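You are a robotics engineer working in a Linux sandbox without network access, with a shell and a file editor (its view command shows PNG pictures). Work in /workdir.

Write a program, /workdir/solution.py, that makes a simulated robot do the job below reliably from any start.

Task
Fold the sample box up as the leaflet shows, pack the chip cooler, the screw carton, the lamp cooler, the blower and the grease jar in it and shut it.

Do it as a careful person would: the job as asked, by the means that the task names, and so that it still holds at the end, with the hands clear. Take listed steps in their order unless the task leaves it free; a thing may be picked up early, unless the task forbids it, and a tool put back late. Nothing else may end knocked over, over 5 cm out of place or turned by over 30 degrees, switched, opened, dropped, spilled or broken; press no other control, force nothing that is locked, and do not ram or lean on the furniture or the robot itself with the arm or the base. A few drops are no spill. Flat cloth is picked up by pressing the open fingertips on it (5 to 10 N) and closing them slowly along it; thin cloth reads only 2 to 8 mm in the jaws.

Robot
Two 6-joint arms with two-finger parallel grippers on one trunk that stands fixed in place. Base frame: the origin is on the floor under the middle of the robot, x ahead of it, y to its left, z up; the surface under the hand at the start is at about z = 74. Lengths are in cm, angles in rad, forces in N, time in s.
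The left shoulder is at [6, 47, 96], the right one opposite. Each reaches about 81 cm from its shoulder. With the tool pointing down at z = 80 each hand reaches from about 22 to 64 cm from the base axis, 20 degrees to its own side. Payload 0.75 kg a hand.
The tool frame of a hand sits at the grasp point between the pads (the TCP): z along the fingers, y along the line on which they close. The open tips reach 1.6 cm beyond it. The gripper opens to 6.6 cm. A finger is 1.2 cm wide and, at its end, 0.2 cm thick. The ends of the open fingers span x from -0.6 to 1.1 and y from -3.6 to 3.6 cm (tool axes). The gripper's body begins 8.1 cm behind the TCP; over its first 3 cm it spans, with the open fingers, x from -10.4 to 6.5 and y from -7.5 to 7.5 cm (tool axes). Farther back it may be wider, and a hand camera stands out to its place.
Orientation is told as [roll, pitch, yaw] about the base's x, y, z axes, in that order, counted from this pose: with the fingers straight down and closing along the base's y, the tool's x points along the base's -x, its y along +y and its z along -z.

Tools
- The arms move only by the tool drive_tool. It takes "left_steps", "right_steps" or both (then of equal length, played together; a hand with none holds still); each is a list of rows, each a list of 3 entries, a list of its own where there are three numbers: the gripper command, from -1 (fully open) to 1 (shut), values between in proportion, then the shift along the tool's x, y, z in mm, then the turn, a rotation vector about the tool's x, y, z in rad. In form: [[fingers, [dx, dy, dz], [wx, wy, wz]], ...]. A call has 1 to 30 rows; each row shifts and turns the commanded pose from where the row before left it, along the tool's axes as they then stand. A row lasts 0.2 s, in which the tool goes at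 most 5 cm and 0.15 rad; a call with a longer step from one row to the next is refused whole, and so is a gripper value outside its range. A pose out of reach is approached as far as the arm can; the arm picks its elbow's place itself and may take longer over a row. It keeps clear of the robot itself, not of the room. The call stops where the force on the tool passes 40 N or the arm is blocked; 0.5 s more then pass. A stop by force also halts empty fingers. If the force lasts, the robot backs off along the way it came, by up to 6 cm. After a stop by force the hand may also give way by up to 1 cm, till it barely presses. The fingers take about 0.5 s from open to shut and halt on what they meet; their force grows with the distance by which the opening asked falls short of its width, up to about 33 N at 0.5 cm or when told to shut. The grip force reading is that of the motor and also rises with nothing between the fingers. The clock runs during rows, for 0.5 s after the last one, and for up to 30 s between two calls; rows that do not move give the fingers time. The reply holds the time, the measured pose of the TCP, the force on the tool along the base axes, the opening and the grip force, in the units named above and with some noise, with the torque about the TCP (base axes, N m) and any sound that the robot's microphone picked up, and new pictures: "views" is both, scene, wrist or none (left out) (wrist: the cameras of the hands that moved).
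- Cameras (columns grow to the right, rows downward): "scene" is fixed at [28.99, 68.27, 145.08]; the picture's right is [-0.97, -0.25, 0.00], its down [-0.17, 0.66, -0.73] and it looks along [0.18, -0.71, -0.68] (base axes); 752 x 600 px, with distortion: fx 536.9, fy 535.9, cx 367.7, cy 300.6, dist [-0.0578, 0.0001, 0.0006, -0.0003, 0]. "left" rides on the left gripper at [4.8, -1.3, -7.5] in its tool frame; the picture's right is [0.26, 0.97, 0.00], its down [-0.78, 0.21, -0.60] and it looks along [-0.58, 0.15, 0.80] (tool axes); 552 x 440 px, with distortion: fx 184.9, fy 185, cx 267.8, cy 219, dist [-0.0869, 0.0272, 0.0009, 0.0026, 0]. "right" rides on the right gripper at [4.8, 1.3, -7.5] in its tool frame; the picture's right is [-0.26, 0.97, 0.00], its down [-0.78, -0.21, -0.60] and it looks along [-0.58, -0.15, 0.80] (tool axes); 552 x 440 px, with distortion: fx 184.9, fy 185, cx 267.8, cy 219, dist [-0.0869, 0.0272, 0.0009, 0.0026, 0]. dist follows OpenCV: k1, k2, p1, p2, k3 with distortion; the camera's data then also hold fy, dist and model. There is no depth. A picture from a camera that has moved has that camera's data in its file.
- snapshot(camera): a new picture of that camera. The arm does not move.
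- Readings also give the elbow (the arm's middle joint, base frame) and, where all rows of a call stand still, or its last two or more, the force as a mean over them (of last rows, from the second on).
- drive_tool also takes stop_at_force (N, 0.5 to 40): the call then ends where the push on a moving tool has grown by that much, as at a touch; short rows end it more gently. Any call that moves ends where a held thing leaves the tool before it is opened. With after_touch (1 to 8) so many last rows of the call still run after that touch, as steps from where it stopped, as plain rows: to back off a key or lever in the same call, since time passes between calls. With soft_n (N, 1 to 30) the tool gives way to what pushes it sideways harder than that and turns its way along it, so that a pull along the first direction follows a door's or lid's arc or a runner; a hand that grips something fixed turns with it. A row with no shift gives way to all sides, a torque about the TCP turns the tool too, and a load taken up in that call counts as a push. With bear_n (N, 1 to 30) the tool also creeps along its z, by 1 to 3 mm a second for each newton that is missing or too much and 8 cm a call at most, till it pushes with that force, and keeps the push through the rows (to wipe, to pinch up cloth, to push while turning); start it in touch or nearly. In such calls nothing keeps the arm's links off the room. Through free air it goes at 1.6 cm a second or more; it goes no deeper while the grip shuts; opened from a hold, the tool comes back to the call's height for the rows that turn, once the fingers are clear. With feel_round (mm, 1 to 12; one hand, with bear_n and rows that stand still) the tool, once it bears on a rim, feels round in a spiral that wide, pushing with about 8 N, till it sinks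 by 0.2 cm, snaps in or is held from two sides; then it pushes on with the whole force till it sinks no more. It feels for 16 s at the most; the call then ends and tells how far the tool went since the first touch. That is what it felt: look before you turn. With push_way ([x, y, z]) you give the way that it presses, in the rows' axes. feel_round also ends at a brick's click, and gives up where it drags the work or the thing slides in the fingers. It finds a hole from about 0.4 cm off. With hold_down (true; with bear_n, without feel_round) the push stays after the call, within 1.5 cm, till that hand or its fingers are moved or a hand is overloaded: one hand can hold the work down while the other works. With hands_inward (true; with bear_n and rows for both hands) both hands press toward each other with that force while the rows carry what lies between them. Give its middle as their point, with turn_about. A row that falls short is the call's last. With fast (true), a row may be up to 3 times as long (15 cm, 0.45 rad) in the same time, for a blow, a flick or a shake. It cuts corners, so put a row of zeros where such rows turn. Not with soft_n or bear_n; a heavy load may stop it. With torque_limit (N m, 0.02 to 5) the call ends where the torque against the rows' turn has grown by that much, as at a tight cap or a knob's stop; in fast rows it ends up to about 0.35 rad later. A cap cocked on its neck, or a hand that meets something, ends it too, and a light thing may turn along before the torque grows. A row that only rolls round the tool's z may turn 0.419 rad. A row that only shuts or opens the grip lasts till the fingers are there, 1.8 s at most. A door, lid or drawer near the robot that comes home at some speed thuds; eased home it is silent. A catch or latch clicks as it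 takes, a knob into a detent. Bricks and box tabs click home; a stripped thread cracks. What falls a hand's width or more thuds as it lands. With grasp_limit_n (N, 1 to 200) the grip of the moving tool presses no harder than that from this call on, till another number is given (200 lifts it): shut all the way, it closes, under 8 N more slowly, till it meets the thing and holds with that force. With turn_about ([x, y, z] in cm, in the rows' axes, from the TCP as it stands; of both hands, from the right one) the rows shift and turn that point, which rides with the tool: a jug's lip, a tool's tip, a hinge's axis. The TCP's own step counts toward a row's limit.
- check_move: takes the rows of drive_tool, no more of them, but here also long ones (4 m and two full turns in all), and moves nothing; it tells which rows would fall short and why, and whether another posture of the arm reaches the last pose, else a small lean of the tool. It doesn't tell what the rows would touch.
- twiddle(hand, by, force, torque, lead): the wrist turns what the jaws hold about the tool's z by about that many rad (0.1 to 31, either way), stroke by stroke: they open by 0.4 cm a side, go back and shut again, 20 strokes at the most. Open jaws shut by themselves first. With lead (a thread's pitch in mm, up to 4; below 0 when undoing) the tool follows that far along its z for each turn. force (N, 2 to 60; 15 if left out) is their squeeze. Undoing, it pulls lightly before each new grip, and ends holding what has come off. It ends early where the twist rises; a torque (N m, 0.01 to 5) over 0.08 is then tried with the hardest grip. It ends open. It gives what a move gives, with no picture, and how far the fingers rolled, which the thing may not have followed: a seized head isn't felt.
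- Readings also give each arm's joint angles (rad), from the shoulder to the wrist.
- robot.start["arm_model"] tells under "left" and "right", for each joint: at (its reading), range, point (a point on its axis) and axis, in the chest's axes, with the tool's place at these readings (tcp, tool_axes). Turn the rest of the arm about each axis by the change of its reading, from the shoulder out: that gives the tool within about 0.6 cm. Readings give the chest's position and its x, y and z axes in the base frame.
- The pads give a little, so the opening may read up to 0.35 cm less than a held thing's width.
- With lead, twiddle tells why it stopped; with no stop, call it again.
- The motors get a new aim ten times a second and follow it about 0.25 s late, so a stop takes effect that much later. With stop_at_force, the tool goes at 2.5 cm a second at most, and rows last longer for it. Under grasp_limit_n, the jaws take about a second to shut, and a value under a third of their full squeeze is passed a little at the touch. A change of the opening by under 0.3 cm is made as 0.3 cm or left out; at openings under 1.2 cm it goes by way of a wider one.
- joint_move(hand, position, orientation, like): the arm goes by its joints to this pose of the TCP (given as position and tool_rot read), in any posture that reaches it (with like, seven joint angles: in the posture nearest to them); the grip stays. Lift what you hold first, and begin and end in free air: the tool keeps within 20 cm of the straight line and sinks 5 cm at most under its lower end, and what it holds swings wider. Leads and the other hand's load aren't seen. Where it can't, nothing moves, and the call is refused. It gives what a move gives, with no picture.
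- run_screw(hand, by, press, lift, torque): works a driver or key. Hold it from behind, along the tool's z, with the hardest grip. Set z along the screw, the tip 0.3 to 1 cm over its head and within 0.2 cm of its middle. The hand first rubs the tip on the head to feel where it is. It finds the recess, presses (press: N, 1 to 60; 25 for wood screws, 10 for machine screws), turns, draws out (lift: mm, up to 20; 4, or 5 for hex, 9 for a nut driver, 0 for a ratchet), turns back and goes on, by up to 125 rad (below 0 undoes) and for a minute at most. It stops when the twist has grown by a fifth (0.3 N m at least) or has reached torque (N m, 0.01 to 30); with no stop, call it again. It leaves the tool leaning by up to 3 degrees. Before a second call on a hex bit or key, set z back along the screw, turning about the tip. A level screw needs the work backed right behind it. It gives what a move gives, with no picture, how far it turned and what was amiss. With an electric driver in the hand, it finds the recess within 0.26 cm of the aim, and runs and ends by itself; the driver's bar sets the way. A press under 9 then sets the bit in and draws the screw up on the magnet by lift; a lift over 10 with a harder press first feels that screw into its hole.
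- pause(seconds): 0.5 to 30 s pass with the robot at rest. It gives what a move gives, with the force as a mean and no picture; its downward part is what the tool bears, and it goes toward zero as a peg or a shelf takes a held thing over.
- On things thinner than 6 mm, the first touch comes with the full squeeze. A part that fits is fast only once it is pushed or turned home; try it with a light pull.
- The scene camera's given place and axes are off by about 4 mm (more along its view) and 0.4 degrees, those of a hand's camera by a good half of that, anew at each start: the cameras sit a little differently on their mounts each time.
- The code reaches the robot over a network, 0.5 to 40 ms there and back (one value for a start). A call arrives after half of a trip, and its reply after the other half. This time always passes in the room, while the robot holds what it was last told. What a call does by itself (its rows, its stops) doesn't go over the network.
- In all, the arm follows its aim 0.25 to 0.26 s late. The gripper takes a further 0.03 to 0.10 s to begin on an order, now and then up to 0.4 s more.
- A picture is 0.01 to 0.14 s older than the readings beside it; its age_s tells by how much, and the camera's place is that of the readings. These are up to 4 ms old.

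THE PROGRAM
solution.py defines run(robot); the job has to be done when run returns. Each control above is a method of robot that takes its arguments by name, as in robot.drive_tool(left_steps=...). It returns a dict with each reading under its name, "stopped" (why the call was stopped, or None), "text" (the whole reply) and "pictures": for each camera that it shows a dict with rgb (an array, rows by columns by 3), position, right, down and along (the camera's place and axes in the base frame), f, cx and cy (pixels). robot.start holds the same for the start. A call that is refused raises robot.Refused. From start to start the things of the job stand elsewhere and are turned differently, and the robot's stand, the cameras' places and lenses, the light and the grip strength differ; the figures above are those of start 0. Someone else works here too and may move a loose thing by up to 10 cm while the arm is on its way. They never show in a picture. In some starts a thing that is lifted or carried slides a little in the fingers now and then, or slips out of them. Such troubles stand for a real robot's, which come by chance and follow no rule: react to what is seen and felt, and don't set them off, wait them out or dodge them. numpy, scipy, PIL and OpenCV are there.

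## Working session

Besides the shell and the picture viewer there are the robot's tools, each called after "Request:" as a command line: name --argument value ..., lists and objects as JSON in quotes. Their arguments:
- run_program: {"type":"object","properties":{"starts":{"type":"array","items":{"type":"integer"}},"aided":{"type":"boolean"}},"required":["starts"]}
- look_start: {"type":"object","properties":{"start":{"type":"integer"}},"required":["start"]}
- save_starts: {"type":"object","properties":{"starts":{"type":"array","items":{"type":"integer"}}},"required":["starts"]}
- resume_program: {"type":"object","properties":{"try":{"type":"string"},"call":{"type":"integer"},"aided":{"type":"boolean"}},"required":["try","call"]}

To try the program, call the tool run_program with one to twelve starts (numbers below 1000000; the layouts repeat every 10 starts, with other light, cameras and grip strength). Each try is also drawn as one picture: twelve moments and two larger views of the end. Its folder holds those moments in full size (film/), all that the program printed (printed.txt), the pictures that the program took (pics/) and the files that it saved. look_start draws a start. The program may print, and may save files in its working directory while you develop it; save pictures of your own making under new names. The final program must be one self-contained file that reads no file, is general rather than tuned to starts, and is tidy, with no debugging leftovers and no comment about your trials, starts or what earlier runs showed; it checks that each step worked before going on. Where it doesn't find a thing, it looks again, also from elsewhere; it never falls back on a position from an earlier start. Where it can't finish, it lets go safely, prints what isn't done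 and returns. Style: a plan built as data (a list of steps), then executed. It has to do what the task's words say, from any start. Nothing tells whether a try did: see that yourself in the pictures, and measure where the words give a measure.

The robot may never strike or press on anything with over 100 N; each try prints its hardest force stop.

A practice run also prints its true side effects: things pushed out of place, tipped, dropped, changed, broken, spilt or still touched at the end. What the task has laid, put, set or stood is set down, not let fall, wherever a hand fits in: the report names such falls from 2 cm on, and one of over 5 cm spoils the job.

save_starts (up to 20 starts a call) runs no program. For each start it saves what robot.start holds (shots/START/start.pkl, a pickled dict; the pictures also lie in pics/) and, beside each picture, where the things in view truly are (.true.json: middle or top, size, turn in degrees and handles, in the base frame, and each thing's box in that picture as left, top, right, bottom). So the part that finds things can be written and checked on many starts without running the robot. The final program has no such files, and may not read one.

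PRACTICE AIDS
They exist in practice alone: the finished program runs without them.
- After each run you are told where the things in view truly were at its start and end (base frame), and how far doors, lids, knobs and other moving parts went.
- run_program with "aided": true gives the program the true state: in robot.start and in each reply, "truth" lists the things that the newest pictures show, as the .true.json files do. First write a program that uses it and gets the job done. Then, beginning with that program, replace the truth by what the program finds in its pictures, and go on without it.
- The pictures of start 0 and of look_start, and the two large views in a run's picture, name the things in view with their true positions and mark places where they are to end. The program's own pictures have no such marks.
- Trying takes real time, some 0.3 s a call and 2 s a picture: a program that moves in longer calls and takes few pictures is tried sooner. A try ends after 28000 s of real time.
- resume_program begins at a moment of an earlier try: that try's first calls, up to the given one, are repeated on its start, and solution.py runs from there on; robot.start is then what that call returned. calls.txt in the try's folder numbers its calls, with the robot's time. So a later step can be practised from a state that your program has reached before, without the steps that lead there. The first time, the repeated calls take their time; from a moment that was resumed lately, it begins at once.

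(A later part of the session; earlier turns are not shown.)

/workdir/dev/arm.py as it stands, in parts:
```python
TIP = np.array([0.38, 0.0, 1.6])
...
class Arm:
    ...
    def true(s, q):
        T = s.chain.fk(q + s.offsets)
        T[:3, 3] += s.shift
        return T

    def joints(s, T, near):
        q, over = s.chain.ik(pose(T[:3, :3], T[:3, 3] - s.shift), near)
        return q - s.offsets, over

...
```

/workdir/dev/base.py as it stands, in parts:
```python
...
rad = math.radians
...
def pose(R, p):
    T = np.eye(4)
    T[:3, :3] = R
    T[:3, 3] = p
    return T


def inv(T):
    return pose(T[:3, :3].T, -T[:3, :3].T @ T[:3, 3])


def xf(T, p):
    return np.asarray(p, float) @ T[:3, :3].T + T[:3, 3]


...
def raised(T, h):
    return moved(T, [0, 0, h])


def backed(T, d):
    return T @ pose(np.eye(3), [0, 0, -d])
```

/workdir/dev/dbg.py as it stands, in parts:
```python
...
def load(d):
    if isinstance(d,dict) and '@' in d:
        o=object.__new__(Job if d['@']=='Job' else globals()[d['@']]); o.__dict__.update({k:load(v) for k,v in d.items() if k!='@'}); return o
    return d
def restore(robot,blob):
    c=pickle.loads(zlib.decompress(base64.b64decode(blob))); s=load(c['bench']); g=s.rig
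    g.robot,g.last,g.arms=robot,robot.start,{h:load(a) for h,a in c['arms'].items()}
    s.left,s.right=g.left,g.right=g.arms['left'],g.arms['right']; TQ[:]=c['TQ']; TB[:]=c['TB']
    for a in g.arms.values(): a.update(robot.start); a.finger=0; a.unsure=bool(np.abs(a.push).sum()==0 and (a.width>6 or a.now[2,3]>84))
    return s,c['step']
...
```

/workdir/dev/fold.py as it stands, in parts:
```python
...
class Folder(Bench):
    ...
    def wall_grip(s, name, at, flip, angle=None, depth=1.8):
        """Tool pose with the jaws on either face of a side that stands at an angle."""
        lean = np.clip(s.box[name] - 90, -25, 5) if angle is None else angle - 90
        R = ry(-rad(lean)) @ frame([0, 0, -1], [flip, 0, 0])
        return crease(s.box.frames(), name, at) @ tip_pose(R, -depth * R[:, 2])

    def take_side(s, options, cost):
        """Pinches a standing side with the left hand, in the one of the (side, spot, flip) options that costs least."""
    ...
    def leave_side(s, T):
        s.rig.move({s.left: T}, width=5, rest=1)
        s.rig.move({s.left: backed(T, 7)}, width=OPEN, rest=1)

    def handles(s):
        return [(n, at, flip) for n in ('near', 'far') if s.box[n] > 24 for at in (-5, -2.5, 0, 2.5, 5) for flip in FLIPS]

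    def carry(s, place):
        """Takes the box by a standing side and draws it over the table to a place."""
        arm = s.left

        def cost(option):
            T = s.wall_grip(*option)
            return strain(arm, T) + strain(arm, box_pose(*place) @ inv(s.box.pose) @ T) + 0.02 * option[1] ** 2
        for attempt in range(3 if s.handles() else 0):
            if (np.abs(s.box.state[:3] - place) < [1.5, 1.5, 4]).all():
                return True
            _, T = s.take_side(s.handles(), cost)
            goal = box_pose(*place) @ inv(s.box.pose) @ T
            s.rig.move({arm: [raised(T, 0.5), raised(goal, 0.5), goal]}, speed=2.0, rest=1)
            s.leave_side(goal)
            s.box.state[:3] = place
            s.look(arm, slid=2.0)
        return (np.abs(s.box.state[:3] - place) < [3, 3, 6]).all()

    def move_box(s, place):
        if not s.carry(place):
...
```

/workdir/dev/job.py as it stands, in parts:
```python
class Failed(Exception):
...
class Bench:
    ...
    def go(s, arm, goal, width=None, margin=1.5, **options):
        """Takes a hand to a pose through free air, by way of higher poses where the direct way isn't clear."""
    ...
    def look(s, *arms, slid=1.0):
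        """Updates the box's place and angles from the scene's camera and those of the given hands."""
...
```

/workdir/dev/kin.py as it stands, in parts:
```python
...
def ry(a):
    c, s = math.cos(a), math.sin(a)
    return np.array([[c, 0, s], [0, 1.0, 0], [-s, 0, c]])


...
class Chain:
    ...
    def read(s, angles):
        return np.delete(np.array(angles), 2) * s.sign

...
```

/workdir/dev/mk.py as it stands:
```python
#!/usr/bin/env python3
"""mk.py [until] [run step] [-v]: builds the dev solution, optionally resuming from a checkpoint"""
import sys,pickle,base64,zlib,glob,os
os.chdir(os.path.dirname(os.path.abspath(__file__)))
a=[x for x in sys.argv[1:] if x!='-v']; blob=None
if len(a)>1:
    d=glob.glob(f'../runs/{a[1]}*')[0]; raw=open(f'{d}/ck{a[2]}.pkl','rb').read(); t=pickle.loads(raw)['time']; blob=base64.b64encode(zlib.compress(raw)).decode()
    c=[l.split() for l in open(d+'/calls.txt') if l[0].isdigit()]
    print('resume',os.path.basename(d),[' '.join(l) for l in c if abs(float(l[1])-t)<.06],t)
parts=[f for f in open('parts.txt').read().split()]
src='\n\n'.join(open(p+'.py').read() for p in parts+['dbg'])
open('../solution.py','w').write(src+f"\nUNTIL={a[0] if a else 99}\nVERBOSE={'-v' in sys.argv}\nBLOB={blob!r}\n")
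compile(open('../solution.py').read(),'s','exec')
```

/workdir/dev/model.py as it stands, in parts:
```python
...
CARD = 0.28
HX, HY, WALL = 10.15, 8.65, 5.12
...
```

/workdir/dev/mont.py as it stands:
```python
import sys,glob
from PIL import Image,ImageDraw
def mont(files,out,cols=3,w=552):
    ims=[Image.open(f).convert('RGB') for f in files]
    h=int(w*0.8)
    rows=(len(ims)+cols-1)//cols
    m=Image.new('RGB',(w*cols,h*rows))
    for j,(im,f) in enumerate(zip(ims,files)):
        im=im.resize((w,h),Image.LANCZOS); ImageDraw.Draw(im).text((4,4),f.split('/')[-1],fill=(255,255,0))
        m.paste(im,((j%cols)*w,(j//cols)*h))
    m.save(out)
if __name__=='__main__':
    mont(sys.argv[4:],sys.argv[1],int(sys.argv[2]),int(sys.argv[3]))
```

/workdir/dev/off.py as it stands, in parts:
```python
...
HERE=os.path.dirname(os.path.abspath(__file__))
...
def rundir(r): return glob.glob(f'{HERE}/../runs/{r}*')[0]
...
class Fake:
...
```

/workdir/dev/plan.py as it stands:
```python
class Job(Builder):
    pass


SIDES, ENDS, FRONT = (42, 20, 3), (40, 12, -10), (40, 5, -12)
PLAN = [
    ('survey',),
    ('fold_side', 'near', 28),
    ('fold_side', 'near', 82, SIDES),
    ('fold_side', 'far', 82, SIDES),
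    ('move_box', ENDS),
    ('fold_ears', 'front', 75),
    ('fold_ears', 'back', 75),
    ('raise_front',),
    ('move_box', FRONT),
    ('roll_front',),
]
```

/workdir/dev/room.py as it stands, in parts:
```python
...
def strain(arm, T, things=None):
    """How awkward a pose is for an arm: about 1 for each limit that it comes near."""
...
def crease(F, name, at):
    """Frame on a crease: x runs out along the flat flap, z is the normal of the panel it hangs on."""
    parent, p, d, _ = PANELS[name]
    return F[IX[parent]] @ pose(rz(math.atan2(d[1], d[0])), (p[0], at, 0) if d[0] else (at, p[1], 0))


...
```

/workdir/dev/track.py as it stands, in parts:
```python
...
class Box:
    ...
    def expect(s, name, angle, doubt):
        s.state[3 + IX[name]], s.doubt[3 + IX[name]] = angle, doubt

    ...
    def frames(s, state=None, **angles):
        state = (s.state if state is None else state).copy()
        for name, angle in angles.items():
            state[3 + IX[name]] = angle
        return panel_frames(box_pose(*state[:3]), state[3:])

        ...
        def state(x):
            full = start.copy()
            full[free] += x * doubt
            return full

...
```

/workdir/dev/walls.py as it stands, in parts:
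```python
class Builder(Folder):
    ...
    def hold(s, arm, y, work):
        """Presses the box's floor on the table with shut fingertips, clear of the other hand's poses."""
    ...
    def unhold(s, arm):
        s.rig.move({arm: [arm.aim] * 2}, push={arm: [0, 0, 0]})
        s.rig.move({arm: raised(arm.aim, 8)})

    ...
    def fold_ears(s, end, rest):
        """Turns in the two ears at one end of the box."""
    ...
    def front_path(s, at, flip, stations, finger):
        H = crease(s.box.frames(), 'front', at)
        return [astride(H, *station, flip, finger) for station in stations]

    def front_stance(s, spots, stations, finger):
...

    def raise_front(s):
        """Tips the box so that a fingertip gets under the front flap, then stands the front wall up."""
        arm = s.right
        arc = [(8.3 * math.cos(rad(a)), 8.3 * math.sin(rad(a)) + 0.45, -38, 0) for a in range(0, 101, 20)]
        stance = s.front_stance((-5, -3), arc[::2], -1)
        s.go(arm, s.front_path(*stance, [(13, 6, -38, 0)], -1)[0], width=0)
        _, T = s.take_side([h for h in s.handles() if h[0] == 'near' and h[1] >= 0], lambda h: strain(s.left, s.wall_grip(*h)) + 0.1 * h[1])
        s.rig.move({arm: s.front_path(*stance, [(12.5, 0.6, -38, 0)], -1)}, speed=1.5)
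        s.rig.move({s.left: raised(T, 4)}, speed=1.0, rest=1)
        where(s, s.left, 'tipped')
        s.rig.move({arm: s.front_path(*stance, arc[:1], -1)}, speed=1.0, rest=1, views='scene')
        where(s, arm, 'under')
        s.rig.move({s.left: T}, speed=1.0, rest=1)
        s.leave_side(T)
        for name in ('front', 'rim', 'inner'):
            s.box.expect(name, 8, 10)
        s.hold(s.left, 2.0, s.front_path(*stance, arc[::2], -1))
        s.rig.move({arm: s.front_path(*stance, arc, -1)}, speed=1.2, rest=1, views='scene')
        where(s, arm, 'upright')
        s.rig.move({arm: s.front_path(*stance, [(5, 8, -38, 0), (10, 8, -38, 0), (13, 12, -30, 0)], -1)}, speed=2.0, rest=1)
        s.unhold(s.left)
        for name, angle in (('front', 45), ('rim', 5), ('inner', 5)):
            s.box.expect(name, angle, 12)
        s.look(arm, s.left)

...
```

```bash
cd /workdir; dev/n 050; python3 dev/mont.py /tmp/m.png 2 752 runs/050_start1/pics/626_scene.png runs/050_start1/pics/632_scene.png runs/050_start1/pics/637_scene.png runs/050_start1/pics/642_scene.png; cat runs/050_start1/printed.txt | tail -60
```

```text
/workdir/runs/050_start1
844 == 7 raise_front
844 front (-3, -1) 0.4
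846 take ('near', 5, -1) 3.8
850 look#0 420 0.85 [39.9 12.5 -9.8] n70 f74 nF72 fF69 nB69 fB71 | d[-0.3 -0.1 0.2] n70 f73 nF71 fF71 nB70 fB71 R1
857 tipped l tip[-10.8 5.1 5.8] err[-0. 0.1 0.1] gap0.19 g26.1 F[-1. 1. -9.] n61 f73 nF71 fF71 nB70 fB71 R1 [40.1 12.7 -10.] 
859 under r tip[-2.2 -17.9 -0.] err[0.8 -0.9 -0.5] gap0.0 g20.3 F[-9. -24. 11.] n61 f73 nF71 fF71 nB70 fB71 R1 [40.6 13.6 -8.] 
863 hold left 0.0 tilt 10
866 look#1 483 0.87 [40.2 14.6 -9.4] n64 f74 nF69 fF69 nB67 fB69 F8 R4 I4 | d[-0.3 -0. 0.6] n70 f73 nF71 fF71 nB70 fB71 F2 R2 I2 K2
870 held l tip[-2.1 2.1 0.2] err[-0.1 0.1 -0.1] gap0.0 g20.4 F[4. -7. 17.] n70 f73 nF71 fF71 nB69 fB71 F6 R3 I2 [40.4 14.8 -10.] 
870 STOP row 4 (right hand)
872 upright r tip[-2.6 -18.2 0.1] err[0. 0. 0.] gap0.0 g0.1 F[3. 5. -1.] n70 f73 nF70 fF71 nB69 fB71 F3 R3 I2 [40.7 15.8 -9.] STOP 
877 look#2 578 0.83 [40.7 16.7 -8.2] n71 f74 nF71 fF70 nB68 fB71 F12 R-5 I-3 | d[-0.3 -0. -0.2] n70 f73 nF70 fF71 nB69 fB71 F8
877 == 8 move_box (40, 5, -12)
877 take ('near', 5, -1) 3.3
881 look#3 445 0.83 [40.7 16.6 -8.2] n70 f74 nF71 fF70 nB69 fB71 F10 R-3 | d[-0.3 -0.1 -0.2] n70 f73 nF70 fF71 nB69 fB71 F8
890 look#4 395 0.87 [42.3 4.9 -10.6] n66 f74 nF71 fF70 nB69 fB71 F11 R-4 | d[-0.3 -0. 0.4] n66 f73 nF70 fF71 nB69 fB70 F8
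890 take ('near', 5, -1) 4.9
892 look#5 397 0.88 [42.3 4.9 -10.6] n66 f74 nF71 fF70 nB69 fB71 F9 R-2 I2 | d[-0.3 -0. 0.4] n66 f73 nF70 fF71 nB69 fB70 F8
902 look#6 395 0.85 [42.6 4.8 -10.6] n62 f74 nF71 fF70 nB69 fB71 F6 I4 | d[-0.3 -0.1 0.4] n63 f73 nF70 fF71 nB69 fB70 F8
902 take ('near', 5, -1) 5.6
903 look#7 393 0.83 [42.6 4.8 -10.6] n63 f74 nF71 fF70 nB69 fB71 F7 I3 | d[-0.3 -0.1 0.4] n63 f73 nF70 fF71 nB69 fB70 F8
912 look#8 376 0.87 [42.5 4.8 -10.7] n62 f74 nF71 fF70 nB69 fB71 F5 R3 I5 | d[-0.3 -0.1 0.3] n62 f73 nF70 fF71 nB69 fB70 F8
912 == 9 roll_front
912 front (-4, -1) 7.0
912 hold left 5.7 tilt 34
927 look#9 701 0.96 [42.6 4.8 -10.8] n61 f74 nF72 fF71 nB68 fB71 F9 | d[-0.2 -0.1 0.2] n62 f73 nF70 fF71 nB69 fB70 F8
931 held l tip[0.9 2.8 0.5] err[-0.1 0.3 0.1] gap0.0 g20.1 F[5. -3. 4.] n62 f73 nF70 fF71 nB69 fB70 F8 [42.8 4.9 -11.] 
934 look#10 328 0.84 [42.5 4.8 -10.7] n62 f74 nF69 fF71 nB68 fB70 F10 R-5 I-3 | d[-0.3 -0.1 0.3] n62 f73 nF70 fF71 nB69 fB70 F8
934 STOP row 5 (right hand)
936 upright r tip[-3.9 -19.1 -0.] err[0. 0. 0.] gap0.0 g0.1 F[0. -1. 2.] n62 f73 nF70 fF71 nB69 fB70 F6 R-3 I-3 [43. 5.4 -11.] STOP 
939 roll r tip[-3.6 -7.4 8.5] err[0.4 0.1 0.9] gap2.17 g0.1 F[-10. -13. 3.] n65 f73 nF71 fF76 nB113 fB70 F54 R9 I8 [45.1 11.8 -13.] 
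940 roll r tip[-3.6 -6.8 7.2] err[0.4 0.2 1.] gap3.8 g0.0 F[-10. -12. 2.] n65 f73 nF71 fF75 nB128 fB70 F53 R7 I6 [45.2 13.4 -13.] 
941 roll r tip[-3.5 -6.6 6.] err[0.5 0.2 1.] gap4.56 g0.0 F[-9. -14. 2.] n65 f73 nF71 fF73 nB140 fB70 F48 R6 I6 [45.4 15.1 -12.] 
942 roll r tip[-3.5 -6.4 5.5] err[0.5 0.2 1.1] gap4.52 g0.2 F[-12. -16. 3.] n65 f73 nF70 fF71 nB144 fB70 F44 R5 I5 [45.5 16.6 -11.] 
943 roll r tip[-3.3 -6.5 5.1] err[0.7 0.2 1.7] gap4.07 g0.1 F[-16. -25. 10.] n65 f73 nF70 fF71 nB145 fB70 F30 R14 I14 [45.8 17. -11.] 
944 roll r tip[-3.2 -7.1 3.6] err[0.8 -0.1 1.1] gap3.29 g0.0 F[-15. -26. 8.] n65 f73 nF70 fF71 nB148 fB70 F19 R13 I13 [46.2 17.4 -12.] 
945 roll r tip[-3.3 -7.5 2.8] err[0.7 0.1 0.9] gap2.24 g0.0 F[-12. -20. 3.] n64 f73 nF70 fF71 nB148 fB70 F22 R2 I2 [46.2 17.4 -12.] 
946 roll r tip[-3.5 -7.9 2.3] err[0.5 0.3 0.9] gap1.25 g0.0 F[-11. -16. 3.] n64 f73 nF70 fF71 nB148 fB70 F21 R1 I1 [46.2 17.4 -12.] 
948 shut r tip[-3.5 -7.9 2.3] err[0.5 0.3 0.9] gap0.0 g17.9 F[1. -1. 3.] n64 f73 nF70 fF71 nB148 fB70 F21 R1 I1 [46.2 17.4 -12.] 
953 look#11 248 0.36 x10 [44.5 9.4 -14.4] n62 f77 nF64 fF78 nB68 fB70 F81 R90 I90 | d[-2. -8.3 -1.4] n65 f73 nF70 fF71 nB86 fB70 F18 R1 I1
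```

View /tmp/m.png

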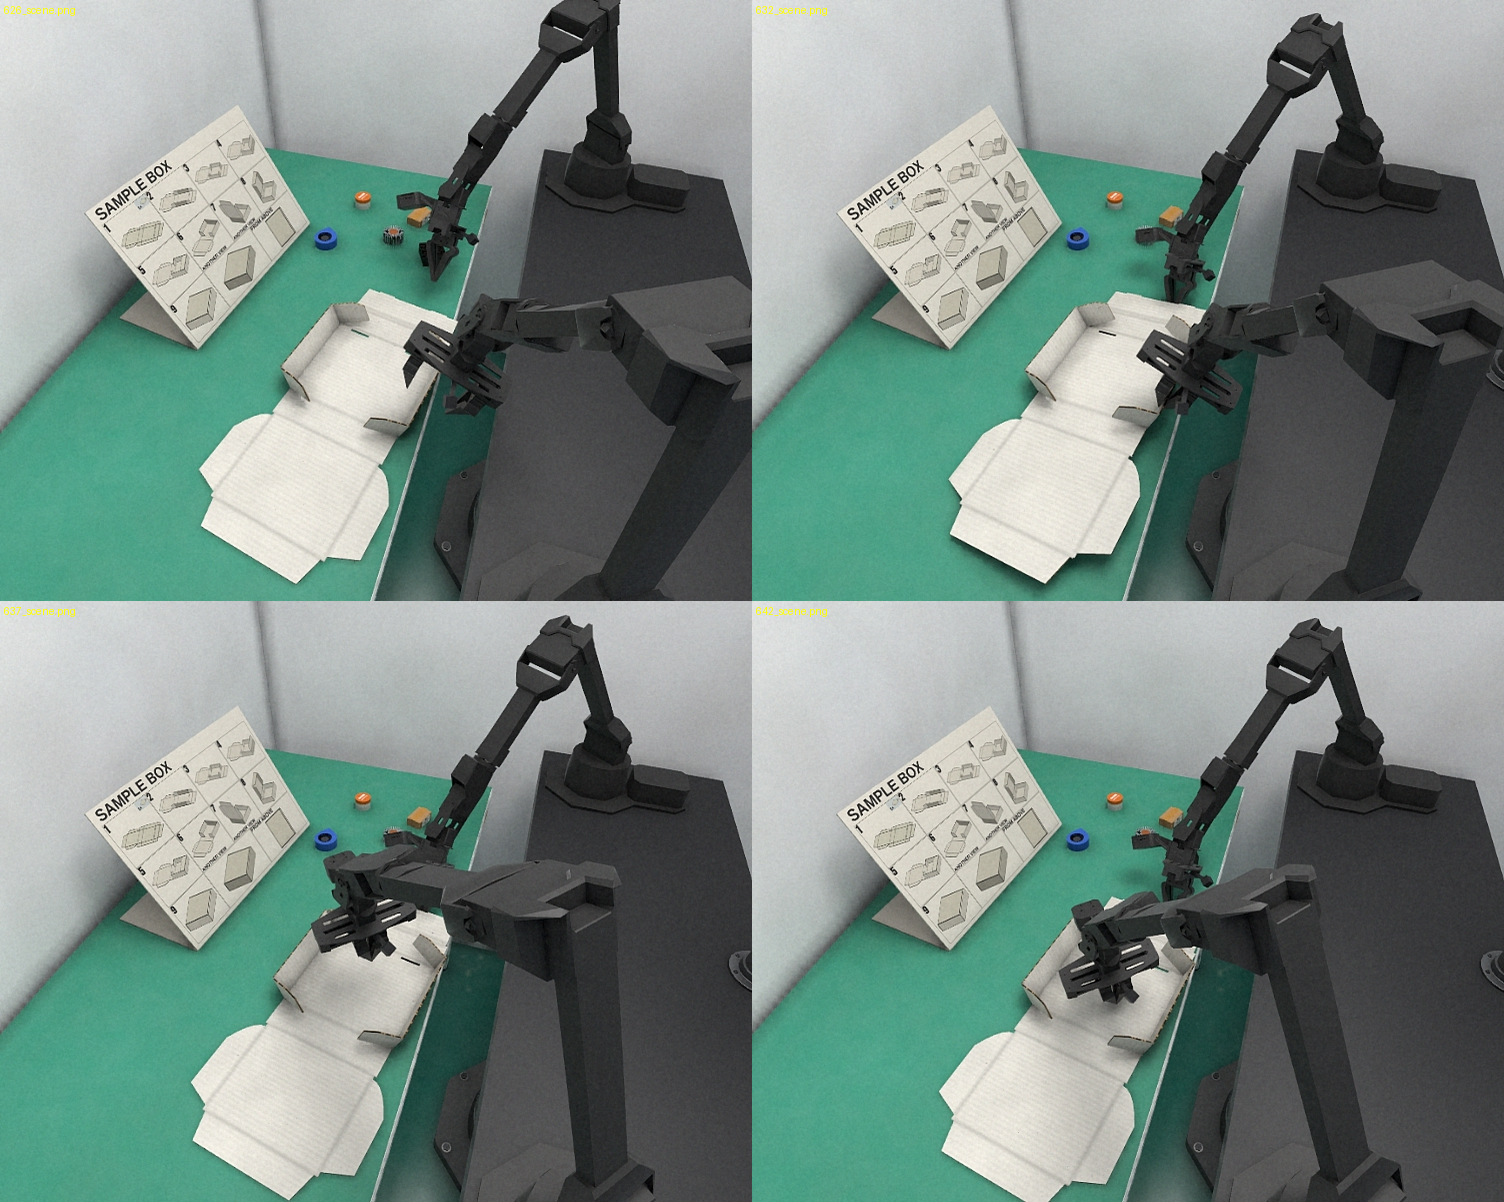

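View /workdir/start0/pics/000_scene.png

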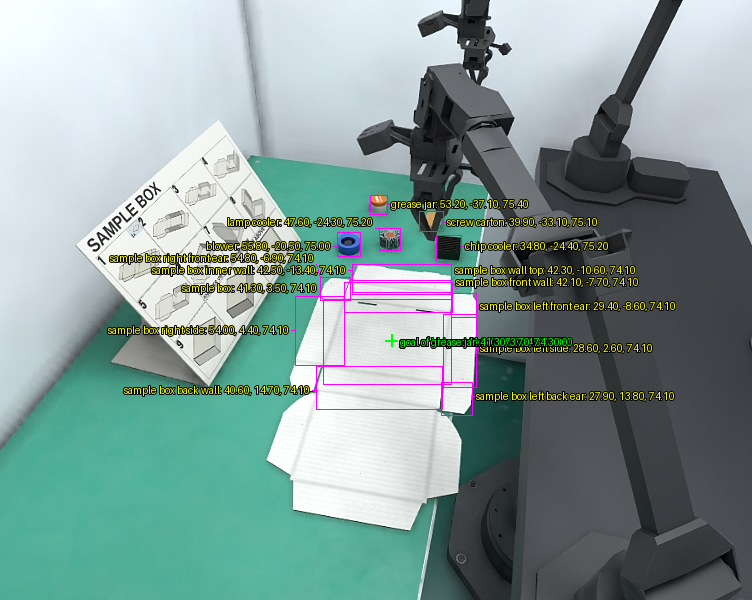

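```bash
cd /workdir/dev; cat off.py; cat an13.py; python3 - <<'E'
import json,glob
for s in range(10):
    t=json.load(open(glob.glob(f'../shots/{s}/pics/*scene.true.json')[0]))
    t=t if isinstance(t,list) else t.get('things',t)
    print(s,[(x['name'][:6],[round(v) for v in (x.get('centre') or x.get('middle') or x.get('top'))[:2]],round(x.get('yaw',0))) for x in t if not x['name'].startswith('sample box ')])
E
```

```text
import os
HERE=os.path.dirname(os.path.abspath(__file__))
for f in open(HERE+'/parts.txt').read().split(): exec(compile(open(HERE+'/'+f+'.py').read(),f+'.py','exec'))
import pickle,time,json,sys,glob
from PIL import Image
np.set_printoptions(linewidth=200,suppress=True,precision=2)
def note(*a): print(*a)
def draw(sight,F,k=2):
    v=sight.view; im=cv2.resize(v.rgb,None,fx=k,fy=k,interpolation=cv2.INTER_CUBIC)
    def dots(uv,c):
        for p in uv:
            if np.all(np.abs(p)<3000): cv2.circle(im,(int((p[0]+.5)*k),int((p[1]+.5)*k)),1,c,-1)
    for i,P in enumerate(OUTLINES):
        Q=np.array([[*(a+(b-a)*t),0] for a,b in sides_of(P)[:len(P)] for t in np.linspace(0,1,14)]); uv,ok=v.sees(xf(F[i],Q)); dots(uv[ok],(255,0,255))
    m=np.abs(sight.misses(F))<2; n=len(sight.edge)
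    e=v.proj(sight.eye+sight.edge*20); dots(e[m[:n]],(0,0,255)); dots(e[~m[:n]],(255,0,0))
    b=v.proj(sight.eye+sight.brown*20); dots(b[m[n:]],(0,255,255)); dots(b[~m[n:]],(255,255,0))
    return im
def sheet(ims,out='/tmp/m.png',cols=2,w=700):
    h=int(w*.8); rows=(len(ims)+cols-1)//cols; M=np.zeros((rows*h,cols*w,3),np.uint8)
    for j,im in enumerate(ims): M[j//cols*h:j//cols*h+h,j%cols*w:j%cols*w+w]=cv2.resize(im,(w,h),interpolation=cv2.INTER_AREA)
    Image.fromarray(M).save(out)
def rundir(r): return glob.glob(f'{HERE}/../runs/{r}*')[0]
def shots(r): return pickle.load(open(rundir(r)+'/shots.pkl','rb'))
def toview(d):
    T,K=d['T'],d['K']
    return View(dict(rgb=cv2.imdecode(d['png'],1),right=T[:3,0],down=T[:3,1],along=T[:3,2],position=T[:3,3],f=K[0,0],fy=K[1,1],cx=K[0,2],cy=K[1,2],dist=d['d']))
class Fake:
    def __init__(s,k=0): s.start=pickle.load(open(f'{HERE}/../shots/{k}/start.pkl','rb'))
from off import *
ims=[]
for n in ('126_left','136_left','114_left','126_scene'):
    p=loadpic('../runs/022_start0/pics/'+n); 
    if 'position' not in p: print(p.keys())
    v=View(p); t=time.time(); s=Sight(v); t1=time.time()
    b=Box([42,0,2]); b.expect('tuck',50,20); r=b.fit([s],3)
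    print(n,len(s.grid),len(s.edge),len(s.brown),b.state[:3],b['tuck'],b.spread[[0,1,2,-1]],r,round(t1-t,2),round(time.time()-t1,2)); ims.append(draw(s,b.frames()))
sheet(ims)
0 [('sample', [41, 4], 4), ('chip c', [35, -24], -83), ('screw ', [40, -33], -101), ('lamp c', [48, -24], -84), ('blower', [56, -20], -103), ('grease', [53, -37], -64)]
1 [('sample', [42, 4], 13), ('chip c', [36, -22], -65), ('screw ', [43, -34], -107), ('lamp c', [46, -25], -98), ('blower', [60, -20], -125), ('grease', [57, -36], -105)]
2 [('sample', [46, 4], 0), ('chip c', [35, -28], -71), ('screw ', [46, -31], -122), ('lamp c', [49, -22], -76), ('blower', [60, -18], -126), ('grease', [58, -34], -109)]
3 [('sample', [43, 6], 6), ('chip c', [34, -23], -62), ('screw ', [36, -35], -73), ('lamp c', [47, -22], -85), ('blower', [56, -20], -75), ('grease', [55, -38], -120)]
4 [('sample', [41, 7], -9), ('chip c', [38, -24], -95), ('screw ', [36, -35], -85), ('lamp c', [48, -20], -67), ('blower', [56, -26], -68), ('grease', [49, -33], -93)]
5 [('sample', [44, 6], -1), ('chip c', [41, -25], -91), ('screw ', [49, -34], -88), ('lamp c', [50, -20], -71), ('blower', [60, -20], -92), ('grease', [48, -27], -87)]
6 [('sample', [46, 7], -11), ('chip c', [38, -25], -96), ('screw ', [50, -35], -117), ('lamp c', [48, -24], -84), ('blower', [61, -17], -97), ('grease', [58, -36], -120)]
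7 [('sample', [48, 5], -3), ('chip c', [38, -21], -107), ('screw ', [40, -33], -101), ('lamp c', [49, -22], -74), ('blower', [58, -21], -125), ('grease', [64, -30], -112)]
8 [('sample', [43, 4], -23), ('chip c', [35, -19], -79), ('screw ', [38, -32], -84), ('lamp c', [46, -24], -129), ('blower', [62, -20], -63), ('grease', [51, -34], -76)]
9 [('sample', [43, 2], -15), ('chip c', [38, -21], -95), ('screw ', [34, -32], -96), ('lamp c', [49, -23], -96), ('blower', [59, -18], -102), ('grease', [49, -36], -87)]
```

```bash
cd /workdir/dev; python3 - <<'E'
s=open('walls.py').read()
i=s.index("    def raise_front(s):")
s=s[:i]+'''    def scoop_front(s):
        """Tips the box by its near side so that a finger gets under the front flap, and pinches the flap."""
        arm = s.right
        scoop = [(13.5, 0.9, -45, 6), (9.3, 0.9, -45, 6), (*on_inner(20, 25, 2.9, CARD / 2), -45, 6)]
        stance = s.front_stance((-5, -3), scoop + [pinch_inner(90, 0)], 1)
        for attempt in range(4):
            s.go(arm, raised(s.front_path(*stance, scoop[:1], 1)[0], 5), width=6)
            _, T = s.take_side([h for h in s.handles() if h[0] == 'near'], lambda h: strain(s.left, s.wall_grip(*h)) + 0.02 * (h[1] - 1) ** 2)
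            hinge = crease(s.box.frames(), 'far', 0)
            s.rig.move({s.left: hinge @ pose(ry(rad(13 + 2 * attempt)), [0, 0, 0]) @ inv(hinge) @ T}, speed=1.2)
            s.rig.move({arm: s.front_path(*stance, scoop[:2], 1)}, speed=1.2, rest=1, views='scene')
            where(s, arm, 'under')
            s.rig.move({arm: s.front_path(*stance, scoop[2:], 1), s.left: T}, speed=1.0)
            s.rig.move({arm: s.front_path(*stance, [pinch_inner(20, 25)] * 4, 1)}, width=np.linspace(4.5, 0, 4), grasp_limit_n=200, rest=1, views='scene')
            where(s, arm, 'pinched')
            s.leave_side(T)
            if arm.gap > 0.08:
                for name, angle in (('front', 20), ('rim', 12), ('inner', 12)):
                    s.box.expect(name, angle, 8)
                return stance
            s.rig.move({arm: backed(arm.aim, 6)}, width=6)
            s.look(arm, s.left)
        raise Failed('the front flap could not be lifted off the table')

    def raise_front(s):
        """Stands the front wall up by its pinched flap, and lets it back to where it stays."""
        arm, stance = s.right, s.scoop_front()
        path = [pinch_inner(*a) for a in ((20, 25), (45, 20), (70, 10), (90, 2))]
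        s.hold(s.left, 2.0, s.front_path(*stance, path, 1))
        s.rig.move({arm: s.front_path(*stance, path[1:], 1)}, speed=1.2, rest=1, views='scene')
        where(s, arm, 'upright')
        s.rig.move({arm: s.front_path(*stance, [pinch_inner(a, 0) for a in (70, 50)], 1)}, speed=1.6)
        s.rig.move({arm: arm.aim}, width=3, rest=1)
        s.rig.move({arm: backed(arm.aim, 5)}, rest=1)
        for name, angle in (('front', 45), ('rim', 3), ('inner', 3)):
            s.box.expect(name, angle, 10)
        s.look(arm, slid=0.5)

    def roll_front(s):
        """Pushes the front wall upright and rolls the inner wall over the ears until its tabs click home."""
        arm = s.right
        over = [(*on_inner(f, c, 3.2, 0.3), -40, g) for f, c, g in ((s.box['front'] - 12, 0, 0), (55, 10, 0), (72, 20, 2), (85, 35, 4.6), (90, 55, 5.2))]
        down = [squeeze_inner(c, lean) for c, lean in ((70, -36), (90, -27), (110, -20), (135, -12), (160, -6), (178, -2))]
        stance = s.front_stance((-4, -2, 0), (over + down)[::2], -1)
        if not s.left.push.any():
            s.hold(s.left, 2.5, s.front_path(*stance, (over + down)[::2], -1))
        s.go(arm, raised(s.front_path(*stance, [(over[0][0] + 2.5, *over[0][1:])], -1)[0], 0), width=0, rest=1)
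        for k, (T, g) in enumerate(zip(s.front_path(*stance, over + down, -1), over + down)):
            s.rig.move({arm: T}, width=[g[3]], speed=1.0, views='both' if k in (4, 6, 8) else None, grasp_limit_n=200)
            where(s, arm, 'roll')
        s.rig.move({arm: T}, width=0, rest=2)
        where(s, arm, 'shut')
        s.rig.move({arm: T}, width=4, rest=2)
        s.rig.move({arm: backed(T, 8)}, rest=1)
        for name in ('front', 'rim', 'inner'):
            s.box.expect(name, 90, 3)
        s.unhold(s.left)
        s.look(arm, s.left, slid=0.5)
'''
s='''def on_inner(front, curl, d, off=0.0):
    """Where a point lies across the front crease: d along the inner wall and off its outer face."""
    a = np.radians([front, front + curl / 2, front + curl, front + curl - 90])
    return np.array([np.cos(a), np.sin(a)]) @ [WALL, 0.67, d, off]


def pinch_inner(front, curl):
    return *on_inner(front, curl, 2.9), front + curl - 90, 0


def squeeze_inner(curl, lean):
    """The station at which one fingertip bears on the inner wall and the other on the upright front wall."""
    u, w = on_inner(90, curl, 3.4, CARD / 2)
    return u, w, lean, (CARD / 2 - u) / math.cos(rad(lean))


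'''+s
open('walls.py','w').write(s)
s=open('fold.py').read()
s=s.replace("lean = np.clip(s.box[name] - 90, -25, 5) if angle is None else angle - 90","lean = np.clip(s.box[name] - 60, -25, 0) if angle is None else angle - 90")
open('fold.py','w').write(s)
E
cat > dry.py <<'E'
from off import *
import zlib,base64
exec(open(HERE+'/dbg.py').read())
OUT=[]
def note(*a): OUT.append(' '.join(map(str,a)))
def where(*a): pass
def bench(run,k):
    raw=open(rundir(run)+f'/ck{k}.pkl','rb').read()
    s,_=restore(Fake(1),base64.b64encode(zlib.compress(raw)))
    def move(paths,width=None,push=None,**o):
        for a,p in paths.items():
            a.q=a.q_aim=a.joints(p[-1] if isinstance(p,list) else p,None)[0]
            if push and a in push: a.push=np.array(push[a],float)
        return dict(stopped=None)
    s.rig.move=move; s.rig.settle=lambda a:None; s.look=lambda *a,**k:1; s.go=lambda a,T,**k:move({a:T})
    return s
E
cat > an16.py <<'E'
from dry import *
for place in [(x,y,w) for x in (39,42) for y in (5,9) for w in (-10,5)]:
    s=bench('049',7); s.box.state[:3]=place; OUT.clear()
    s.raise_front(); s.left.push[:]=0; s.roll_front()
    s.box=bench('048',4).box; s.box.state[:3]=place
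    s.fold_ears('front',75); s.fold_ears('back',75)
    print(place,' | '.join(o.split('[[')[0] for o in OUT).replace('np.float64',''))
E
time python3 an16.py
```

```text
front (-3, -1) 1.3
take ('near', 0, 1) 0.0Traceback (most recent call last):
  File "/workdir/dev/an16.py", line 4, in <module>
    s.raise_front(); s.left.push[:]=0; s.roll_front()
    ~~~~~~~~~~~~~^^
  File "walls.py", line 128, in raise_front
    arm, stance = s.right, s.scoop_front()
                           ~~~~~~~~~~~~~^^
  File "walls.py", line 113, in scoop_front
    where(s, arm, 'under')
    ^^^^^
NameError: name 'where' is not defined. Did you mean: 'whole'?

real	0m1.594s
user	0m0.992s
sys	0m0.241s
```

```bash
cd /workdir/dev; sed -i '1,3d' dry.py; sed -i '1i import os\nHERE=os.path.dirname(os.path.abspath(__file__))\nexec(open(HERE+"/off.py").read())\nexec(open(HERE+"/dbg.py").read())' dry.py; sed -i 's/^def where(\*a): pass/def where(*a): pass\ntell=where/; s/    return s$/    for a in (s.left,s.right): a.gap=0.2\n    return s/' dry.py; time python3 an16.py
```

```text
(39, 5, -10) front (-3, -1) 1.3 | take ('near', 0, 1) 0.0 | hold left 0.7 tilt 22 | front (-2, -1) 0.3 | hold left 2.5 tilt 34 | ear far_front 0.7  | ear near_front 1.6  | hold left 0.0 tilt 10 | ear far_back 0.9  | ear near_back 0.1  | hold right 0.2 tilt 10
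(39, 5, 5) front (-5, 1) 0.6 | take ('near', 0, -1) 0.0 | hold left 0.3 tilt 22 | front (-4, -1) 0.5 | hold left 3.3 tilt 34 | ear far_front 0.8  | ear near_front 0.8  | hold left 0.0 tilt 10 | ear far_back 0.0  | ear near_back 1.2  | hold right 0.2 tilt 22
(39, 9, -10) front (-3, -1) 4.0 | take ('near', 0, 1) 0.0 | hold left 0.8 tilt 22 | front (-4, -1) 2.8 | hold left 4.6 tilt 34 | ear far_front 0.5  | ear near_front 1.6  | hold left 0.0 tilt 10 | ear far_back 1.1  | ear near_back 0.4  | hold right 0.4 tilt 22
(39, 9, 5) front (-5, 1) 2.5 | take ('near', 0, -1) 0.0 | hold left 0.2 tilt 22 | front (-4, -1) 3.1 | hold left 3.7 tilt 34 | ear far_front 1.9  | ear near_front 0.8  | hold left 0.0 tilt 10 | ear far_back 0.3  | ear near_back 0.9  | hold right 0.5 tilt 34
(42, 5, -10) front (-3, 1) 1.7 | take ('near', 0, 1) 0.0 | hold left 0.4 tilt 22 | front (-4, -1) 0.9 | hold left 4.4 tilt 34 | ear far_front 0.8  | ear near_front 0.6  | hold left 0.2 tilt 22 | ear far_back 1.0  | ear near_back 0.3  | hold right 0.2 tilt 22
(42, 5, 5) front (-5, 1) 1.3 | take ('near', 0, -1) 0.0 | hold left 0.2 tilt 22 | front (-4, -1) 1.4 | hold left 3.6 tilt 34 | ear far_front 2.2  | ear near_front 0.6  | hold left 0.0 tilt 10 | ear far_back 0.1  | ear near_back 1.0  | hold right 0.4 tilt 22
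(42, 9, -10) front (-5, -1) 5.2 | take ('near', 0, 1) 0.0 | hold left 0.5 tilt 22 | front (-4, -1) 5.1 | hold left 5.3 tilt 34 | ear far_front 0.8  | ear near_front 0.7  | hold left 0.0 tilt 10 | ear far_back 1.2  | ear near_back 0.6  | hold right 0.6 tilt 34
(42, 9, 5) front (-5, 1) 4.4 | take ('near', 0, -1) 0.0 | hold left 0.2 tilt 22 | front (-4, -1) 6.4 | hold left 4.1 tilt 34 | ear far_front 2.5  | ear near_front 0.8  | hold left 0.0 tilt 10 | ear far_back 0.4  | ear near_back 0.7  | hold right 0.8 tilt 34
real	0m35.795s
user	0m33.822s
sys	0m0.106s
```

```bash
cd /workdir/dev; python3 - <<'E'
s=open('walls.py').read()
s=s.replace("def raise_front(s):","def raise_front(s, place):").replace('''        s.hold(s.left, 2.0, s.front_path(*stance, path, 1))
''','''        s.box.state[:3] = place
        s.rig.move({arm: s.front_path(*stance, path[:1], 1)}, speed=1.5)
        s.hold(s.left, 4.0, s.front_path(*stance, path, 1))
        stance = xf(inv(s.box.pose) @ arm.aim, TIP)[0], stance[1]
''').replace("s.hold(s.left, 2.5, s.front","s.hold(s.left, 4.0, s.front").replace("scoop + [pinch_inner(90, 0)], 1)","scoop + [pinch_inner(60, 0)], 1)")
open('walls.py','w').write(s)
s=open('plan.py').read()
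s=s.replace("""    ('raise_front',),
    ('move_box', FRONT),
""","""    ('raise_front', FRONT),
""").replace("(40, 5, -12)","(39, 4, -5)")
open('plan.py','w').write(s)
E
./mk.py 8 049 7
```

```text
resume 049_start1 ['567 844.1 s drive_tool'] 844.1
```

Request:
resume_program --try "049_start1" --call 567 --aided true

```text
start 1: the program ran to its end; ended at 889 s after 27 calls; force stops 0; side effects: sample box is still touched; picture: runs/051_start1/film.png
truly, at the start (base frame, cm): sample box middle [42.0, 3.9, 74.1], turned 13.0 degrees; chip cooler middle [36.5, -21.9, 75.2], turned -65.0 degrees; sample box inside top [42.0, 4.0, 74.3], turned 13.0 degrees; screw carton middle [42.6, -34.2, 75.1], turned -107.0 degrees; lamp cooler middle [46.3, -25.4, 75.2], turned -98.0 degrees; blower middle [60.3, -19.6, 75.0], turned -125.0 degrees; grease jar middle [57.0, -35.9, 75.4], turned -105.0 degrees; sample box left side middle [29.6, 1.0, 74.1], turned to 0.0 degrees (shut 90.0, open 0.0); sample box left back ear middle [27.1, 11.9, 74.1], turned to 0.0 degrees (shut 90.0, open 0.0); sample box left front ear middle [32.1, -9.9, 74.1], turned to -0.0 degrees (shut 90.0, open 0.0); sample box back wall middle [39.5, 14.8, 74.1], turned to -0.0 degrees (shut 90.0, open 0.0); sample box front wall middle [44.5, -7.1, 74.1], turned to -0.0 degrees (shut 90.0, open 0.0); sample box wall top middle [45.2, -9.9, 74.1], turned to -0.0 degrees (shut 90.0, open 0.0); sample box left lid wing middle [25.6, 23.0, 74.1], turned to 0.0 degrees (shut 90.0, open 0.0); sample box inner wall middle [45.8, -12.6, 74.1], turned to -0.0 degrees (shut 90.0, open 0.0); sample box lid middle [37.1, 25.3, 74.1], turned to -0.0 degrees (shut 90.0, open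 0.0)
truly, at the end (base frame, cm): sample box middle [39.4, 4.2, 74.1], turned -5.0 degrees; chip cooler middle [36.5, -21.9, 75.2], turned -65.0 degrees; sample box inside top [39.4, 4.4, 74.3], turned -5.0 degrees; screw carton middle [42.6, -34.2, 75.1], turned -107.0 degrees; lamp cooler middle [46.3, -25.4, 75.2], turned -98.0 degrees; blower middle [60.3, -19.6, 75.0], turned -125.0 degrees; grease jar middle [57.0, -35.9, 75.4], turned -105.0 degrees; sample box back wall middle [40.3, 15.4, 74.1], turned to 0.0 degrees (shut 90.0, open 0.0); sample box inner wall middle [38.1, -10.6, 79.7], turned to 0.3 degrees (shut 90.0, open 0.0); sample box right back ear middle [48.5, 12.7, 77.4], turned to 70.9 degrees (shut 90.0, open 0.0); sample box left back ear middle [31.8, 14.2, 77.4], turned to 69.5 degrees (shut 90.0, open 0.0); sample box wall top middle [38.3, -8.5, 77.8], turned to 0.3 degrees (shut 90.0, open 0.0); sample box right side middle [50.2, 3.3, 76.6], turned to 73.0 degrees (shut 90.0, open 0.0); sample box left side middle [28.5, 5.1, 76.6], turned to 71.5 degrees (shut 90.0, open 0.0); sample box front wall middle [38.5, -6.3, 75.9], turned to 41.6 degrees (shut 90.0, open 0.0); sample box left front ear middle [30.3, -4.3, 77.4], turned to 70.8 degrees (shut 90.0, open 0.0)
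truly, parts that move: sample box left side turns from 90 (shut) to 0 (open) degrees: 0 at the start, 0 to 91 on the way, 71.5 at the end; sample box left back ear turns from 90 (shut) to 0 (open) degrees: 0 at the start, 0 to 69.6 on the way, 69.5 at the end; sample box left front ear turns from 90 (shut) to 0 (open) degrees: -0 at the start, -0 to 88.7 on the way, 70.8 at the end; sample box back wall turns from 90 (shut) to 0 (open) degrees: -0 at the start, -0 to 2.9 on the way, 0 at the end; sample box front wall turns from 90 (shut) to 0 (open) degrees: -0 at the start, -0 to 87.6 on the way, 41.6 at the end; sample box wall top turns from 90 (shut) to 0 (open) degrees: -0 at the start, -0 to 13.4 on the way, 0.3 at the end; sample box left lid wing turns from 90 (shut) to 0 (open) degrees: 0 at the start, 0 to 0.1 on the way, 0.1 at the end; sample box inner wall turns from 90 (shut) to 0 (open) degrees: -0 at the start, -0 to 13.9 on the way, 0.3 at the end
```

```bash
cd /workdir; dev/n; ls $(ls -d runs/* | tail -1)/pics/*png | xargs -n1 basename | tr '\n' ' '
```

```text
/workdir/runs/051_start1
844 == 7 raise_front (39, 4, -5)
844 front (-3, -1) 0.5
846 take ('near', 0, 1) 0.0
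856 look#0 520 0.77 [39.9 12.5 -10.] n70 f73 nF72 fF70 nB69 fB70 | d[-0.3 -0.1 -0.] n70 f73 nF71 fF71 nB70 fB71 R1
865 under r tip[-2.9 -15.9 3.2] err[0.1 -0.1 0.] gap6.04 g0.1 F[-8. -10. 6.] n91 f73 nF71 fF71 nB70 fB71 R1 [40.5 12.5 -10.] 
869 pinched r tip[-3. -16.3 4.1] err[-0. -0.3 -0.2] gap0.25 g25.8 F[-1. 2. 4.] n88 f73 nF72 fF71 nB70 fB71 F12 R13 I14 K2 [40.4 12.6 -9.] 
874 hold left 0.2 tilt 22
876 look#1 478 0.89 [39.3 4.2 -4.5] n64 f71 nF74 fF70 nB67 fB71 F21 R11 I11 | d[-0.2 -0. 0.5] n78 f73 nF71 fF71 nB70 fB71 F13 R13 I13 K3
880 held l tip[0.8 4.2 0.5] err[-0.2 0.2 0.2] gap0.0 g17.6 F[2. -5. 19.] n78 f73 nF71 fF71 nB70 fB71 F17 R12 I12 K2 [39.5 4.1 -5.] 
883 upright r tip[-3.5 -8.8 8.6] err[-0.1 -0.2 -0.1] gap0.19 g25.9 F[-13. -21. 1.] n72 f73 nF89 fF89 nB70 fB71 F88 R3 I2 [39.4 4.2 -5.] 
889 look#2 532 0.92 [39.1 4.2 -4.8] n72 f73 nF70 fF70 nB67 fB71 F43 R-4 I2 | d[-0.3 -0. 0.2] n72 f73 nF71 fF71 nB70 fB71 F42
627_scene.png 628_left.png 632_scene.png 634_scene.png 639_scene.png 640_left.png 644_scene.png 648_scene.png 649_right.png 
```

```bash
cd /workdir/dev; ./mk.py 9 051 8
```

```text
resume 051_start1 ['592 888.7 s drive_tool', '593 888.7 s snapshot'] 888.7
```

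Request:
resume_program --try "051_start1" --call 593 --aided true

```text
start 1: the program ran to its end; ended at 912 s after 21 calls; force stops 0; side effects: none; picture: runs/052_start1/film.png
truly, at the start (base frame, cm): sample box middle [42.0, 3.9, 74.1], turned 13.0 degrees; chip cooler middle [36.5, -21.9, 75.2], turned -65.0 degrees; sample box inside top [42.0, 4.0, 74.3], turned 13.0 degrees; screw carton middle [42.6, -34.2, 75.1], turned -107.0 degrees; lamp cooler middle [46.3, -25.4, 75.2], turned -98.0 degrees; blower middle [60.3, -19.6, 75.0], turned -125.0 degrees; grease jar middle [57.0, -35.9, 75.4], turned -105.0 degrees; sample box left side middle [29.6, 1.0, 74.1], turned to 0.0 degrees (shut 90.0, open 0.0); sample box left back ear middle [27.1, 11.9, 74.1], turned to 0.0 degrees (shut 90.0, open 0.0); sample box left front ear middle [32.1, -9.9, 74.1], turned to -0.0 degrees (shut 90.0, open 0.0); sample box back wall middle [39.5, 14.8, 74.1], turned to -0.0 degrees (shut 90.0, open 0.0); sample box front wall middle [44.5, -7.1, 74.1], turned to -0.0 degrees (shut 90.0, open 0.0); sample box wall top middle [45.2, -9.9, 74.1], turned to -0.0 degrees (shut 90.0, open 0.0); sample box left lid wing middle [25.6, 23.0, 74.1], turned to 0.0 degrees (shut 90.0, open 0.0); sample box inner wall middle [45.8, -12.6, 74.1], turned to -0.0 degrees (shut 90.0, open 0.0); sample box lid middle [37.1, 25.3, 74.1], turned to -0.0 degrees (shut 90.0, open 0.0)
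truly, at the end (base frame, cm): sample box middle [39.4, 4.2, 74.2], turned -5.0 degrees; chip cooler middle [36.5, -21.9, 75.2], turned -65.0 degrees; sample box inside top [39.4, 4.4, 74.3], turned -5.0 degrees; screw carton middle [42.6, -34.2, 75.1], turned -107.0 degrees; lamp cooler middle [46.3, -25.4, 75.2], turned -98.0 degrees; blower middle [60.3, -19.6, 75.0], turned -125.0 degrees; grease jar middle [57.0, -35.9, 75.4], turned -105.0 degrees; sample box inner wall middle [38.6, -5.2, 81.4], turned to 1.5 degrees (shut 90.0, open 0.0); sample box wall top middle [38.5, -6.7, 78.9], turned to 57.7 degrees (shut 90.0, open 0.0); sample box front wall middle [38.5, -5.6, 76.4], turned to 61.2 degrees (shut 90.0, open 0.0); sample box left front ear middle [29.9, -3.2, 77.8], turned to 93.1 degrees (shut 90.0, open 0.0); sample box right back ear middle [48.9, 12.7, 77.6], turned to 70.9 degrees (shut 90.0, open 0.0); sample box back wall middle [40.3, 15.4, 74.2], turned to 0.0 degrees (shut 90.0, open 0.0); sample box left back ear middle [31.2, 14.3, 77.7], turned to 69.5 degrees (shut 90.0, open 0.0); sample box right front ear middle [47.2, -4.6, 77.7], turned to 93.5 degrees (shut 90.0, open 0.0); sample box right side middle [50.6, 3.3, 76.5], turned to 65.5 degrees (shut 90.0, open 0.0)
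truly, parts that move: sample box left side turns from 90 (shut) to 0 (open) degrees: 0 at the start, 0 to 91 on the way, 61.3 at the end; sample box left back ear turns from 90 (shut) to 0 (open) degrees: 0 at the start, 0 to 69.6 on the way, 69.5 at the end; sample box left front ear turns from 90 (shut) to 0 (open) degrees: -0 at the start, -0 to 171.7 on the way, 93.1 at the end; sample box back wall turns from 90 (shut) to 0 (open) degrees: -0 at the start, -0 to 2.9 on the way, 0 at the end; sample box front wall turns from 90 (shut) to 0 (open) degrees: -0 at the start, -0 to 108.2 on the way, 61.2 at the end; sample box wall top turns from 90 (shut) to 0 (open) degrees: -0 at the start, -0 to 113.1 on the way, 57.7 at the end; sample box left lid wing turns from 90 (shut) to 0 (open) degrees: 0 at the start, 0 to 0.1 on the way, 0.1 at the end; sample box inner wall turns from 90 (shut) to 0 (open) degrees: -0 at the start, -0 to 13.9 on the way, 1.5 at the end
```

```bash
cd /workdir; dev/n; ls $(ls -d runs/* | tail -1)/pics/*png | xargs -n1 basename | tr '\n' ' '
```

```text
/workdir/runs/052_start1
889 == 8 roll_front
889 front (-2, -1) 0.2
894 roll r tip[-2. -16.5 4.4] err[-0. -0. -0.1] gap0.0 g20.2 F[-8. -7. 5.] n72 f73 nF71 fF71 nB70 fB71 F42 [39.4 4.2 -5.] 
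896 roll r tip[-2. -13.6 7.4] err[0. -0.1 -0.2] gap0.0 g20.7 F[-1. -2. -9.] n72 f73 nF76 fF78 nB70 fB71 F59 R2 I2 [39.4 4.2 -5.] 
897 roll r tip[-1.9 -11.3 8.1] err[0.1 -0.1 0.] gap1.98 g0.0 F[-8. -10. 5.] n72 f73 nF85 fF85 nB70 fB71 F78 R3 I2 [39.4 4.2 -5.] 
898 roll r tip[-1.7 -9.6 7.2] err[0.3 -0.2 -0.] gap4.56 g0.1 F[-8. -12. 4.] n72 f73 nF97 fF98 nB70 fB71 F93 R7 I6 [39.4 4.2 -5.] 
899 roll r tip[-1.6 -8. 6.5] err[0.4 -0.1 0.4] gap5.21 g0.1 F[-8. -13. 8.] n70 f72 nF115 fF120 nB70 fB71 F98 R18 I12 [39.4 4.2 -5.] 
900 roll r tip[-1.6 -7.1 6.1] err[0.4 -0.1 0.5] gap4.54 g0.1 F[-11. -13. 6.] n68 f72 nF125 fF133 nB70 fB71 F100 R28 I13 [39.4 4.2 -5.] 
901 roll r tip[-1.6 -6.5 5.6] err[0.4 0.3 0.9] gap4.56 g0.5 F[-10. -12. 8.] n68 f71 nF130 fF137 nB70 fB71 F102 R43 I13 [39.4 4.2 -5.] 
902 roll r tip[-1.5 -6.2 5.4] err[0.5 0.6 1.6] gap4.28 g0.7 F[-10. -14. 12.] n71 f70 nF140 fF139 nB70 fB71 F103 R50 I13 [39.4 4.3 -5.] 
903 roll r tip[-1.5 -5.9 5.5] err[0.5 1.2 2.8] gap3.42 g1.5 F[-12. -15. 20.] n70 f71 nF142 fF142 nB70 fB71 F102 R53 I13 [39.4 4.3 -5.] 
904 roll r tip[-1.4 -6.1 5.3] err[0.6 1.6 3.3] gap2.2 g3.7 F[-12. -14. 22.] n69 f69 nF151 fF151 nB70 fB71 F105 R58 I10 [39.4 4.3 -5.] 
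905 roll r tip[-1.4 -6.4 5.1] err[0.6 1.9 3.4] gap1.35 g6.7 F[-8. -8. 21.] n66 f66 nF153 fF153 nB70 fB71 F107 R63 I7 [39.4 4.3 -5.] 
906 shut r tip[-1.4 -6.4 5.1] err[0.6 1.8 3.4] gap0.0 g17.5 F[-4. -4. 23.] n64 f64 nF150 fF150 nB70 fB71 F108 R64 [39.4 4.3 -5.] 
911 look#0 577 0.72 x10 [39.1 4.2 -4.8] n62 f67 nF65 fF66 nB68 fB71 F88 R90 I90 | d[-0.3 -0. 0.2] n61 f66 nF93 fF94 nB70 fB71 F61 R58 I2
650_scene.png 657_right.png 657_scene.png 659_right.png 659_scene.png 661_right.png 661_scene.png 669_scene.png 670_right.png 671_left.png 
```

```bash
cd /workdir/runs/052_start1/pics; python3 ../../../dev/mont.py /tmp/m.png 2 700 657_right.png 661_right.png 669_scene.png 671_left.png
```

```text
(no output)
```

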